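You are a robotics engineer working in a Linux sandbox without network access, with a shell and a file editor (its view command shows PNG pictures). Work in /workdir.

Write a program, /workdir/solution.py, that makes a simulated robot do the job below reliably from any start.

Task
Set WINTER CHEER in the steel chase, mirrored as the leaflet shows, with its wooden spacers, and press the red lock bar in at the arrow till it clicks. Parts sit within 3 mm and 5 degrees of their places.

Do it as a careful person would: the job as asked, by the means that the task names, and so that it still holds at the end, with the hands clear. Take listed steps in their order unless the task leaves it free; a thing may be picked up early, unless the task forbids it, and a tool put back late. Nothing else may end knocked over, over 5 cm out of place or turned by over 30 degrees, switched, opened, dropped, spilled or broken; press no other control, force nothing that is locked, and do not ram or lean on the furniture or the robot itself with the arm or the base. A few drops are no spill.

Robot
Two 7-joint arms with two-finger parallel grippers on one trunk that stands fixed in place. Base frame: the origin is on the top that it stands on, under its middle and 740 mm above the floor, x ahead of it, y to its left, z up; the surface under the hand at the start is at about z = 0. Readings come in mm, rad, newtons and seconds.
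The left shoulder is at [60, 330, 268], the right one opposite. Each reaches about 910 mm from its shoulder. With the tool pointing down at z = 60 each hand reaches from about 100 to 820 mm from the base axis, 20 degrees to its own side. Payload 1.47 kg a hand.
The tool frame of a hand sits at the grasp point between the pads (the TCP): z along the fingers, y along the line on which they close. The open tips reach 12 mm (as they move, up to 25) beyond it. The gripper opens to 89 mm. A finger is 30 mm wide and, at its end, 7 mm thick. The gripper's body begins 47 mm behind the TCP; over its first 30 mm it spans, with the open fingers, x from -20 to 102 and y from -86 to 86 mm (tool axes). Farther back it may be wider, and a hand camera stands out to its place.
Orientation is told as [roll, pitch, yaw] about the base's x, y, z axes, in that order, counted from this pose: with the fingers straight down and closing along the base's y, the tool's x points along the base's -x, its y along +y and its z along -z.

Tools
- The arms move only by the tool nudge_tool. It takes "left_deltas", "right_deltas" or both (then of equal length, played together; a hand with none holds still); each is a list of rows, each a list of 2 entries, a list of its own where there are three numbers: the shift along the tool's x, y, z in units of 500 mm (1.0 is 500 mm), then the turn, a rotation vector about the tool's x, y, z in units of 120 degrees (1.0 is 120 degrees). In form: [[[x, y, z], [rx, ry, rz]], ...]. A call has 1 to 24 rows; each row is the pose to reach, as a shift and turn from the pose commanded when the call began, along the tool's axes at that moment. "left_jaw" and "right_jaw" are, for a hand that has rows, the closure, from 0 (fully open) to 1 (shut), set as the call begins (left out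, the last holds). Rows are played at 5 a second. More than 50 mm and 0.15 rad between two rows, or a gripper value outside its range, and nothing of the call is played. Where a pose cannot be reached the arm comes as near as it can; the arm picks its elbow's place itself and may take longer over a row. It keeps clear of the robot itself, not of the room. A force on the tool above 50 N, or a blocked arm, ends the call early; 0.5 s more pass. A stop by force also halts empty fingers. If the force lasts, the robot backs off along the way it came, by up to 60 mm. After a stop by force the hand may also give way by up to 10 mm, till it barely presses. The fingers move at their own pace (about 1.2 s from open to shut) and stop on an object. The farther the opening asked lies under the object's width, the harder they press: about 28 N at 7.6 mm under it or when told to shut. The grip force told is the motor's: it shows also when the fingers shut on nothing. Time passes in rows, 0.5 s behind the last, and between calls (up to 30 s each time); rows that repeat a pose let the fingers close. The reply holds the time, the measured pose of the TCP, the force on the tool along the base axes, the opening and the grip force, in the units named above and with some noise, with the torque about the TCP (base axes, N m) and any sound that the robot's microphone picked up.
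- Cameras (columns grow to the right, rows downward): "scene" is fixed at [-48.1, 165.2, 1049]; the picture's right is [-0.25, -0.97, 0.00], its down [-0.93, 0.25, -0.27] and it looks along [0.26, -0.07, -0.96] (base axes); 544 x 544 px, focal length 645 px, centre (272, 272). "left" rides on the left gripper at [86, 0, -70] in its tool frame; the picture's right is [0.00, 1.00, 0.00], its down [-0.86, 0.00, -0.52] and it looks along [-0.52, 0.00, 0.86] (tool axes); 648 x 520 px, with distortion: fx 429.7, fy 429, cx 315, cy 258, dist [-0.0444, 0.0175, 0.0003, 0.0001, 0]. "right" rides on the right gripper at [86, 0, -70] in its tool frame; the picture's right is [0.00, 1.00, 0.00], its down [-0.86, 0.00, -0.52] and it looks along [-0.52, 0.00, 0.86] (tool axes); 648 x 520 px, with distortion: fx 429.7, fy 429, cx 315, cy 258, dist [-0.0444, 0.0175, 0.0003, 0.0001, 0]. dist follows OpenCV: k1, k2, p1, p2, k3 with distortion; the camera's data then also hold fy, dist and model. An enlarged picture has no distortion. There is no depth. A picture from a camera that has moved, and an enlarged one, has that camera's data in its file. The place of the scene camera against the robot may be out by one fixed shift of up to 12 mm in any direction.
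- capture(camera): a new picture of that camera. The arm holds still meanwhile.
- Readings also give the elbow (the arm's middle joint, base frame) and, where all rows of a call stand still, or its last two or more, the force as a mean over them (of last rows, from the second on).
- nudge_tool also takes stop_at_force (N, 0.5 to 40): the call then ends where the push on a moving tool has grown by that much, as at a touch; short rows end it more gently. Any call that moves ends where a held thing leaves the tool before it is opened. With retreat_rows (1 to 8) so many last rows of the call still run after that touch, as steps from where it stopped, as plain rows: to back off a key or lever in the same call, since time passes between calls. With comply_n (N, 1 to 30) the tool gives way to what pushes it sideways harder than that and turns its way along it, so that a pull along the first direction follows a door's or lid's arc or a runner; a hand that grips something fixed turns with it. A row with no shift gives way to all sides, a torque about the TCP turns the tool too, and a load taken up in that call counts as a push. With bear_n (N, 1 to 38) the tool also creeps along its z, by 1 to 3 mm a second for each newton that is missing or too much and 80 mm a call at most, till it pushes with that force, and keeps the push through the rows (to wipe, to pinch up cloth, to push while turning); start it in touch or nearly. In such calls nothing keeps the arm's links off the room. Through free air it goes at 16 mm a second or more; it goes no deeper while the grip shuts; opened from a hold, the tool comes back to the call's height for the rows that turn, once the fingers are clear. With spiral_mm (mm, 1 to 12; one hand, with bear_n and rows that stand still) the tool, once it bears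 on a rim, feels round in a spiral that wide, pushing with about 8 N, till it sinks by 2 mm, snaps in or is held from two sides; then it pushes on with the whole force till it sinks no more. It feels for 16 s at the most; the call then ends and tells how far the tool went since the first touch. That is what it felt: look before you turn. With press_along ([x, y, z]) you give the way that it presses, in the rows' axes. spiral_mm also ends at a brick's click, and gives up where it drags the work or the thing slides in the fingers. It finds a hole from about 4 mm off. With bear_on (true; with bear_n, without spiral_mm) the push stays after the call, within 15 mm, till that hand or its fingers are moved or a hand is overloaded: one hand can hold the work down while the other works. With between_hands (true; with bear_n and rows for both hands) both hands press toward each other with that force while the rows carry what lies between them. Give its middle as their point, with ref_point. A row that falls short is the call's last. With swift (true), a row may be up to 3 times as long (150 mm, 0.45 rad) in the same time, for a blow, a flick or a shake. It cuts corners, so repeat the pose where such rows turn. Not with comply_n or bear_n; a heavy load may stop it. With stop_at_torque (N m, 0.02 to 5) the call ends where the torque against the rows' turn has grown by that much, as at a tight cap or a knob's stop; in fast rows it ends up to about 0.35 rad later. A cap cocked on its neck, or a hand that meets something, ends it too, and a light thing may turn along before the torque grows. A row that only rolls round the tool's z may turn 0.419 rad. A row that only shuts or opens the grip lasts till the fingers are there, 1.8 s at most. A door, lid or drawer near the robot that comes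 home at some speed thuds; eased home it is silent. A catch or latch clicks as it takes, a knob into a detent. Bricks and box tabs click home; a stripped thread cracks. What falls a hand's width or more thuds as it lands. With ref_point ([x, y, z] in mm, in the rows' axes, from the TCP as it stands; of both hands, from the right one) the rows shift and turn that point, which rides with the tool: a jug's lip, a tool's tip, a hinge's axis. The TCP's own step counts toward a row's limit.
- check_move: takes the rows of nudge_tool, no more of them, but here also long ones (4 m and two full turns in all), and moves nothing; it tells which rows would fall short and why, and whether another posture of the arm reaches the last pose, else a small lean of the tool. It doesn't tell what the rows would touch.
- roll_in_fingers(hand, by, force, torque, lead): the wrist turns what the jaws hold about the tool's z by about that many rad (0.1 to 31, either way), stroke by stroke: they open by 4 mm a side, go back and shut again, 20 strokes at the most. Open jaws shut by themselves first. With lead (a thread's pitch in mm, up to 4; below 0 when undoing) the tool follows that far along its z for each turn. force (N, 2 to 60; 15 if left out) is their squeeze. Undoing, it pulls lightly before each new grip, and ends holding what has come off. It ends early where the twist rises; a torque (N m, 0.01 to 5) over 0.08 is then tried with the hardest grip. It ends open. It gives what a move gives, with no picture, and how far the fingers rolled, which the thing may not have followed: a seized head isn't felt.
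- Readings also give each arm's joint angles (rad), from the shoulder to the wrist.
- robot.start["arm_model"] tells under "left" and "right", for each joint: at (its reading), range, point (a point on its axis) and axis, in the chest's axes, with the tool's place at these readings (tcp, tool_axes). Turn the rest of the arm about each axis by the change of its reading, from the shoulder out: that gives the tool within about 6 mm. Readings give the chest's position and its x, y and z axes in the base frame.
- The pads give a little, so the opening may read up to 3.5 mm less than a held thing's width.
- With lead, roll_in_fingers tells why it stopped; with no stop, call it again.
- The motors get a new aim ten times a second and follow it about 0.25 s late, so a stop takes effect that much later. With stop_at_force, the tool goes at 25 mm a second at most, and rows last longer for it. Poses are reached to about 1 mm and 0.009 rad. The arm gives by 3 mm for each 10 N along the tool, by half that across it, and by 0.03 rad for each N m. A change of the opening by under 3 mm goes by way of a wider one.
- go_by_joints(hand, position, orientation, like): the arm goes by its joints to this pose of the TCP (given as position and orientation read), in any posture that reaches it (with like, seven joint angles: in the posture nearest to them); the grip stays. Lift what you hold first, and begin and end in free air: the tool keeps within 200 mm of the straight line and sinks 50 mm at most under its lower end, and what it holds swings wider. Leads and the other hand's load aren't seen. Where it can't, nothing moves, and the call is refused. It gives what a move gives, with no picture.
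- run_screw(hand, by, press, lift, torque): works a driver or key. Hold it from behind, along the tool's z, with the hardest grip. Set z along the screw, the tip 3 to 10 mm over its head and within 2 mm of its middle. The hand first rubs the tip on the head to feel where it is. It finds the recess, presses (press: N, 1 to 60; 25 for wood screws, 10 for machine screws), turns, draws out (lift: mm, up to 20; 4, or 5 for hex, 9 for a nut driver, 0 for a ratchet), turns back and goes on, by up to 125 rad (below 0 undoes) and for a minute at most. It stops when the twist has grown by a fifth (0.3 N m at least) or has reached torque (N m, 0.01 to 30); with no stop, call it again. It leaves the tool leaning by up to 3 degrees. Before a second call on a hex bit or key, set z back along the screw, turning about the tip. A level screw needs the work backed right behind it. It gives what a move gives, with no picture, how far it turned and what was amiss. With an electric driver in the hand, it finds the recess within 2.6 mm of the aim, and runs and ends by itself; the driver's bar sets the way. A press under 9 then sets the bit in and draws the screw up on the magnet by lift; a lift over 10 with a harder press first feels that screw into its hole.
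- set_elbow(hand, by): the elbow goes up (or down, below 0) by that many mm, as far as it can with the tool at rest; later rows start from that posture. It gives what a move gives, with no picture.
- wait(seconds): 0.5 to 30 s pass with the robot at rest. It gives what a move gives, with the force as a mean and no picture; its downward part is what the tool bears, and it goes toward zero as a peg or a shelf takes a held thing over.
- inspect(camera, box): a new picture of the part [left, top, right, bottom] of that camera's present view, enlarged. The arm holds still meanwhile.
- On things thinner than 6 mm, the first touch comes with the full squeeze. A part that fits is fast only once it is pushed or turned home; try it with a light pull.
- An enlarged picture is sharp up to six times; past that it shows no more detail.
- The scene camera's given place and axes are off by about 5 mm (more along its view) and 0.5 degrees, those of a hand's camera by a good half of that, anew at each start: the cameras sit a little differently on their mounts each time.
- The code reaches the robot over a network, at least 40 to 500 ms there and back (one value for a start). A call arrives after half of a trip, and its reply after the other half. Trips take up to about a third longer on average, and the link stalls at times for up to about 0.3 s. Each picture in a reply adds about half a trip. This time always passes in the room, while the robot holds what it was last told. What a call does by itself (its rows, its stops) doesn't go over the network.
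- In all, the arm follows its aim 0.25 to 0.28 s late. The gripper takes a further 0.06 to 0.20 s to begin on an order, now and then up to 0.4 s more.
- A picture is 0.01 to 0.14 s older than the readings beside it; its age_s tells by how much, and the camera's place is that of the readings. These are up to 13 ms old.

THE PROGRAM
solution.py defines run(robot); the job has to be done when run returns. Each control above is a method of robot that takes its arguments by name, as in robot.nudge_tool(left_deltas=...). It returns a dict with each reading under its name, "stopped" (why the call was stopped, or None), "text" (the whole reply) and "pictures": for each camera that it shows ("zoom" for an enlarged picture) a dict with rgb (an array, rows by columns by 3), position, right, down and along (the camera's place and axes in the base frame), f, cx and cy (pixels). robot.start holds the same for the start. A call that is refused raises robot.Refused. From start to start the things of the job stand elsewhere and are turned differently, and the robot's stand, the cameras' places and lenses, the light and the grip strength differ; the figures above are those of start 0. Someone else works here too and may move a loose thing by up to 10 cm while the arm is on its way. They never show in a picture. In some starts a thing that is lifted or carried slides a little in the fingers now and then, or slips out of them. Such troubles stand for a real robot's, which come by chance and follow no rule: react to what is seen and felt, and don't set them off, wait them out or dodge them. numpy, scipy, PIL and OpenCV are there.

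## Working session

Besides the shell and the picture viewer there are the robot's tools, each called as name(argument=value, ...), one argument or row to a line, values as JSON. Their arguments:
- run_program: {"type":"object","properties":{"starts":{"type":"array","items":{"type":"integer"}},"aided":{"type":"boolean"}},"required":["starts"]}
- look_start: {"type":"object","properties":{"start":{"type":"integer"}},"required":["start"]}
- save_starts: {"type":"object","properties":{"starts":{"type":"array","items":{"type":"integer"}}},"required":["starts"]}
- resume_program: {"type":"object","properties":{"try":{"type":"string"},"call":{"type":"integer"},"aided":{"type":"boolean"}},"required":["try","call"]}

Start 0 reads:
clock: 0.0
left_position: [366.5, 282.4, 319.5]
left_orientation: [0.0, 0.0, 0.0]
left_ft_force: [0.0, 0.3, -0.4]
left_torque: [0.01, 0.01, -0.01]
left_width: 89.1
left_grip_force: 0.1
left_joint angles: [1.274, -0.888, -0.719, 2.262, -0.536, 1.618, -2.4]
left_elbow: [31.6, 534.4, 483.6]
right_position: [387.3, -57.6, 291.3]
right_orientation: [0.0, 0.0, 0.0]
right_ft_force: [-0.6, 1.0, 0.8]
right_torque: [0.0, -0.03, -0.03]
right_width: 88.8
right_grip_force: 0.0
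right_joint angles: [0.616, -0.18, 0.072, 2.051, 0.014, 1.269, -2.459]
right_elbow: [57.7, -328.2, 565.4]
chest position: [0.0, -0.0, 268.1]
chest axes: [[1.0, 0.0004, 0.0], [-0.0004, 1.0, 0.0], [0.0, 0.0, 1.0]]
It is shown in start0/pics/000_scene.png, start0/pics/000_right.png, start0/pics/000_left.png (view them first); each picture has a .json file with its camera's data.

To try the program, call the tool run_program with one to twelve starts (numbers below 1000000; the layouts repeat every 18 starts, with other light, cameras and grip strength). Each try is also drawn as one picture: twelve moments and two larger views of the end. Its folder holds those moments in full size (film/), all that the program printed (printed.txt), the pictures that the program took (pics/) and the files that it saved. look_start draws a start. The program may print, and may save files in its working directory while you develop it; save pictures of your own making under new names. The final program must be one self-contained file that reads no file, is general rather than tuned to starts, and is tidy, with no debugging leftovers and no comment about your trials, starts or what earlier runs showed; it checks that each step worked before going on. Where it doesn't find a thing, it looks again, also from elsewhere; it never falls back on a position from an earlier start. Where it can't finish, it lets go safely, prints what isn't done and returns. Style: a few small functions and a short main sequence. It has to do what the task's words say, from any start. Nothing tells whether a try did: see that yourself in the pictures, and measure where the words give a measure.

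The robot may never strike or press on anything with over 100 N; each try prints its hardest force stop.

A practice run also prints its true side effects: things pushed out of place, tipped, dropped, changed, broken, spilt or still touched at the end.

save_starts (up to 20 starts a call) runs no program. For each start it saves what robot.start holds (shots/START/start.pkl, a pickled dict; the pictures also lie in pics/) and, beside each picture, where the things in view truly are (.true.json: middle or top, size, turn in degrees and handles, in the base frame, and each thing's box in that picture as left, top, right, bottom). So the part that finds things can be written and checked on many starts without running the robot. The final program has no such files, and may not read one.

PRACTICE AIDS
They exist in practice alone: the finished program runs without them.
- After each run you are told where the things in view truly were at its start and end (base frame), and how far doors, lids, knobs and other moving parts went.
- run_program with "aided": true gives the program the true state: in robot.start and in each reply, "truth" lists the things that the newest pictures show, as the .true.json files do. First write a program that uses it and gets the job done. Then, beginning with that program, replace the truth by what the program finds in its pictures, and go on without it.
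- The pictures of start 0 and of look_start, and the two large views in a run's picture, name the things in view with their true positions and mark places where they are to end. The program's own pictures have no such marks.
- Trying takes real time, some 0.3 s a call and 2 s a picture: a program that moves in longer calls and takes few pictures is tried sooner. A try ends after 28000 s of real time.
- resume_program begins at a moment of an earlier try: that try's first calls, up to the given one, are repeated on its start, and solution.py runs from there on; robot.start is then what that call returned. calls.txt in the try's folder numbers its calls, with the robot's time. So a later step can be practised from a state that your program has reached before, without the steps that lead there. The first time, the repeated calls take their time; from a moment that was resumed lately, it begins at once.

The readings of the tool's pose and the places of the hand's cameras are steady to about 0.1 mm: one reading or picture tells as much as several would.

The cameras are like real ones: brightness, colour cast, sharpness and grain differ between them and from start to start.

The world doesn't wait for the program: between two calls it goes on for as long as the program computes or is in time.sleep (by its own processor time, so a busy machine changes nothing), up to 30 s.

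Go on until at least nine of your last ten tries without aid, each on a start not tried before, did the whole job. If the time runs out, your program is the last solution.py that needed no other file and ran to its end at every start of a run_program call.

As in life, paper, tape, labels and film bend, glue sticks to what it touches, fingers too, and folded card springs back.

```bash
cd /workdir; ls -laR . | head -50; cat start0/pics/*.json; nproc; free -g
```

```text
.:
total 16
drwxr-xr-x  4 agent agent 4096 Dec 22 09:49 .
drwxr-xr-x 22 root  root  4096 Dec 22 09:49 ..
drwxr-xr-x  2 agent agent 4096 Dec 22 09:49 pics
drwxr-xr-x  3 agent agent 4096 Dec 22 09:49 start0

./pics:
total 8
drwxr-xr-x 2 agent agent 4096 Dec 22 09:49 .
drwxr-xr-x 4 agent agent 4096 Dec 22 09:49 ..

./start0:
total 12
drwxr-xr-x 3 agent agent 4096 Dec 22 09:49 .
drwxr-xr-x 4 agent agent 4096 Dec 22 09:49 ..
drwxr-xr-x 2 agent agent 4096 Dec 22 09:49 pics

./start0/pics:
total 1240
drwxr-xr-x 2 agent agent   4096 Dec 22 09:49 .
drwxr-xr-x 3 agent agent   4096 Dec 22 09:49 ..
-rw-r--r-- 1 agent agent    269 Jan  1  1970 000_left.json
-rw-r--r-- 1 agent agent 404942 Jan  1  1970 000_left.png
-rw-r--r-- 1 agent agent    267 Jan  1  1970 000_right.json
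-rw-r--r-- 1 agent agent 388697 Jan  1  1970 000_right.png
-rw-r--r-- 1 agent agent    195 Jan  1  1970 000_scene.json
-rw-r--r-- 1 agent agent 451744 Jan  1  1970 000_scene.png
{"position": [282.1, 282.2, 389.9], "right": [-0.0001, 1.0, 0.0005], "down": [0.856, -0.0002, 0.5168], "along": [0.5168, 0.0004, -0.856], "f": 429.7, "cx": 315.0, "cy": 258.0, "fy": 429.0, "dist": [-0.0444, 0.0175, 0.0003, 0.0001, 0], "model": "radial", "age_s": 0.047}{"position": [300.3, -58.0, 361.5], "right": [-0.0, 1.0, 0.0007], "down": [0.8561, -0.0004, 0.5168], "along": [0.5168, 0.0006, -0.8561], "f": 429.7, "cx": 315.0, "cy": 258.0, "fy": 429.0, "dist": [-0.0444, 0.0175, 0.0003, 0.0001, 0], "model": "radial", "age_s": 0.05}{"position": [-48.1, 165.2, 1049.0], "right": [-0.2548, -0.967, 0.0], "down": [-0.9316, 0.2455, -0.2679], "along": [0.259, -0.0683, -0.9635], "f": 645.0, "cx": 272.0, "cy": 272.0, "age_s": 0.033}2
               total        used        free      shared  buff/cache   available
Mem:               3           0           3           0           0           3
Swap:              0           0           0
```

View /workdir/start0/pics/000_scene.png

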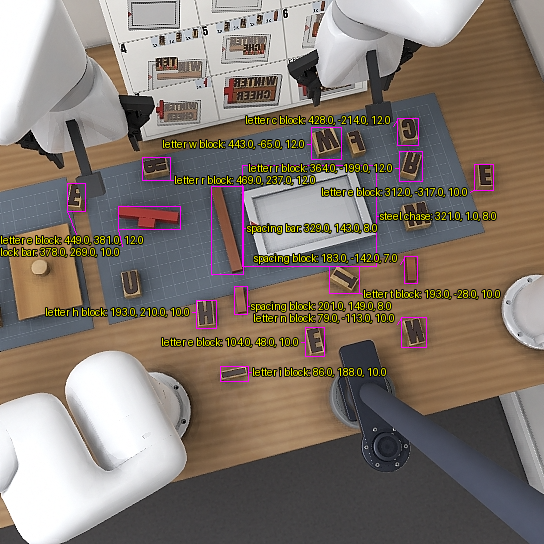

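View /workdir/start0/pics/000_right.png

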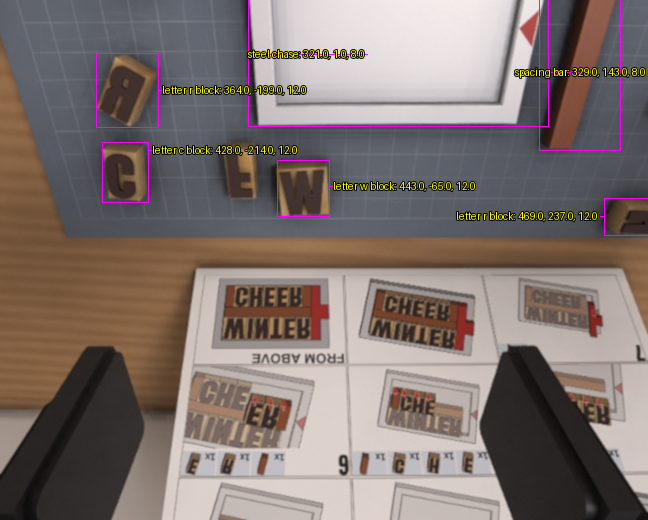

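View /workdir/start0/pics/000_left.png

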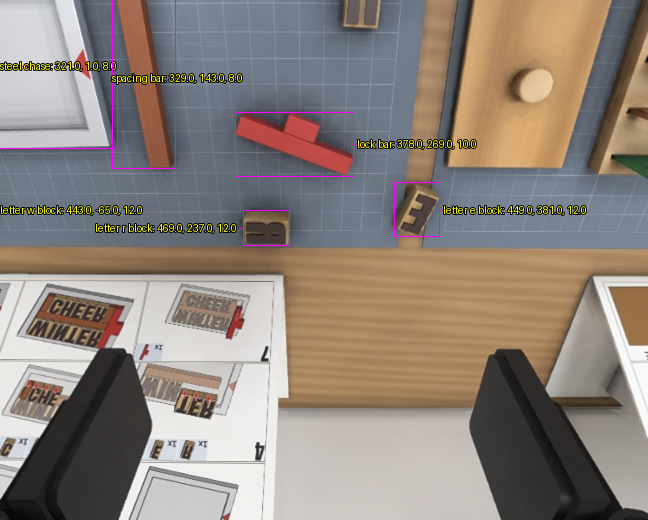

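save_starts(
  starts=[0,1,2,3,4,5,6,7,8,9,10,11,12,13,14,15,16,17],
)

```text
shots/0: start.pkl, pics/000_scene.true.json, pics/000_right.true.json, pics/000_left.true.json
shots/1: start.pkl, pics/000_scene.true.json, pics/000_right.true.json, pics/000_left.true.json
shots/2: start.pkl, pics/000_scene.true.json, pics/000_right.true.json, pics/000_left.true.json
shots/3: start.pkl, pics/000_scene.true.json, pics/000_right.true.json, pics/000_left.true.json
shots/4: start.pkl, pics/000_scene.true.json, pics/000_right.true.json, pics/000_left.true.json
shots/5: start.pkl, pics/000_scene.true.json, pics/000_right.true.json, pics/000_left.true.json
shots/6: start.pkl, pics/000_scene.true.json, pics/000_right.true.json, pics/000_left.true.json
shots/7: start.pkl, pics/000_scene.true.json, pics/000_right.true.json, pics/000_left.true.json
shots/8: start.pkl, pics/000_scene.true.json, pics/000_right.true.json, pics/000_left.true.json
shots/9: start.pkl, pics/000_scene.true.json, pics/000_right.true.json, pics/000_left.true.json
shots/10: start.pkl, pics/000_scene.true.json, pics/000_right.true.json, pics/000_left.true.json
shots/11: start.pkl, pics/000_scene.true.json, pics/000_right.true.json, pics/000_left.true.json
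shots/12: start.pkl, pics/000_scene.true.json, pics/000_right.true.json, pics/000_left.true.json
shots/13: start.pkl, pics/000_scene.true.json, pics/000_right.true.json, pics/000_left.true.json
shots/14: start.pkl, pics/000_scene.true.json, pics/000_right.true.json, pics/000_left.true.json
shots/15: start.pkl, pics/000_scene.true.json, pics/000_right.true.json, pics/000_left.true.json
shots/16: start.pkl, pics/000_scene.true.json, pics/000_right.true.json, pics/000_left.true.json
shots/17: start.pkl, pics/000_scene.true.json, pics/000_right.true.json, pics/000_left.true.json
```

```bash
cd /workdir; ls -R . | head -60; cat shots/0/pics/*scene.true.json; python3 -c "import cv2,scipy,numpy,PIL;print(cv2.__version__,scipy.__version__,numpy.__version__,PIL.__version__)"; pip list 2>/dev/null; fc-list | head
```

```text
.:
pics
shots
start0

./pics:

./shots:
0
1
10
11
12
13
14
15
16
17
2
3
4
5
6
7
8
9

./shots/0:
pics
start.pkl

./shots/0/pics:
000_left.json
000_left.png
000_left.true.json
000_right.json
000_right.png
000_right.true.json
000_scene.json
000_scene.png
000_scene.true.json

./shots/1:
pics
start.pkl

./shots/1/pics:
000_left.json
000_left.png
000_left.true.json
000_right.json
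000_right.png
000_right.true.json
000_scene.json
000_scene.png
000_scene.true.json

./shots/10:
pics
start.pkl
{"time_s": 0.0, "things": [{"name": "steel chase", "centre": [321.0, 1.0, 8.0], "size": [201.0, 134.0, 16.0], "yaw": -89.0, "tilt": 0, "foot_top_z": [0.0, 16.0], "box": [242, 165, 376, 266]}, {"name": "letter w block", "centre": [443.0, -65.0, 12.0], "size": [40.0, 42.0, 23.0], "yaw": 94.0, "tilt": 0, "foot_top_z": [0.0, 23.0], "box": [311, 127, 341, 159]}, {"name": "letter i block", "centre": [86.0, 188.0, 10.0], "size": [14.0, 42.0, 23.0], "yaw": 178.0, "tilt": 0, "foot_top_z": [-2.0, 21.0], "box": [220, 366, 248, 381]}, {"name": "letter n block", "centre": [79.0, -113.0, 10.0], "size": [26.0, 42.0, 23.0], "yaw": -92.0, "tilt": 0, "foot_top_z": [-2.0, 21.0], "box": [401, 317, 426, 347]}, {"name": "letter t block", "centre": [193.0, -28.0, 10.0], "size": [24.0, 42.0, 23.0], "yaw": 134.0, "tilt": 1, "foot_top_z": [-2.0, 22.0], "box": [329, 266, 359, 293]}, {"name": "letter e block", "centre": [104.0, 48.0, 10.0], "size": [23.0, 42.0, 23.0], "yaw": 87.0, "tilt": 0, "foot_top_z": [-2.0, 21.0], "box": [305, 327, 324, 356]}, {"name": "letter r block", "centre": [364.0, -199.0, 12.0], "size": [26.0, 42.0, 23.0], "yaw": 58.0, "tilt": 0, "foot_top_z": [0.0, 23.0], "box": [399, 151, 422, 181]}, {"name": "spacing block", "centre": [201.0, 149.0, 8.0], "size": [15.0, 42.0, 18.0], "yaw": 85.0, "tilt": 3, "foot_top_z": [-2.0, 18.0], "box": [234, 286, 247, 314]}, {"name": "letter c block", "centre": [428.0, -214.0, 12.0], "size": [26.0, 42.0, 23.0], "yaw": -97.0, "tilt": 0, "foot_top_z": [0.0, 23.0], "box": [397, 118, 418, 145]}, {"name": "letter h block", "centre": [193.0, 210.0, 10.0], "size": [26.0, 42.0, 23.0], "yaw": 82.0, "tilt": 0, "foot_top_z": [-2.0, 21.0], "box": [196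, 300, 216, 328]}, {"name": "letter e block", "centre": [449.0, 381.0, 12.0], "size": [23.0, 42.0, 23.0], "yaw": 70.0, "tilt": 0, "foot_top_z": [0.0, 23.0], "box": [67, 183, 85, 211]}, {"name": "letter e block", "centre": [312.0, -317.0, 10.0], "size": [23.0, 42.0, 23.0], "yaw": 76.0, "tilt": 0, "foot_top_z": [-2.0, 21.0], "box": [474, 164, 493, 190]}, {"name": "letter r block", "centre": [469.0, 237.0, 12.0], "size": [26.0, 42.0, 23.0], "yaw": -2.0, "tilt": 0, "foot_top_z": [0.0, 23.0], "box": [142, 157, 170, 180]}, {"name": "spacing block", "centre": [183.0, -142.0, 7.0], "size": [15.0, 42.0, 18.0], "yaw": 77.0, "tilt": 0, "foot_top_z": [-2.0, 16.0], "box": [404, 256, 417, 283]}, {"name": "spacing bar", "centre": [329.0, 143.0, 8.0], "size": [155.0, 18.0, 15.0], "yaw": -179.0, "tilt": 0, "foot_top_z": [0.0, 15.0], "box": [211, 186, 243, 274]}, {"name": "lock bar", "centre": [378.0, 269.0, 10.0], "size": [32.0, 103.0, 20.0], "yaw": -21.0, "tilt": 0, "foot_top_z": [0.0, 20.0], "box": [118, 206, 180, 229]}]}4.12.0 1.16.1 2.3.5 12.3.0bash: fc-list: command not found
```

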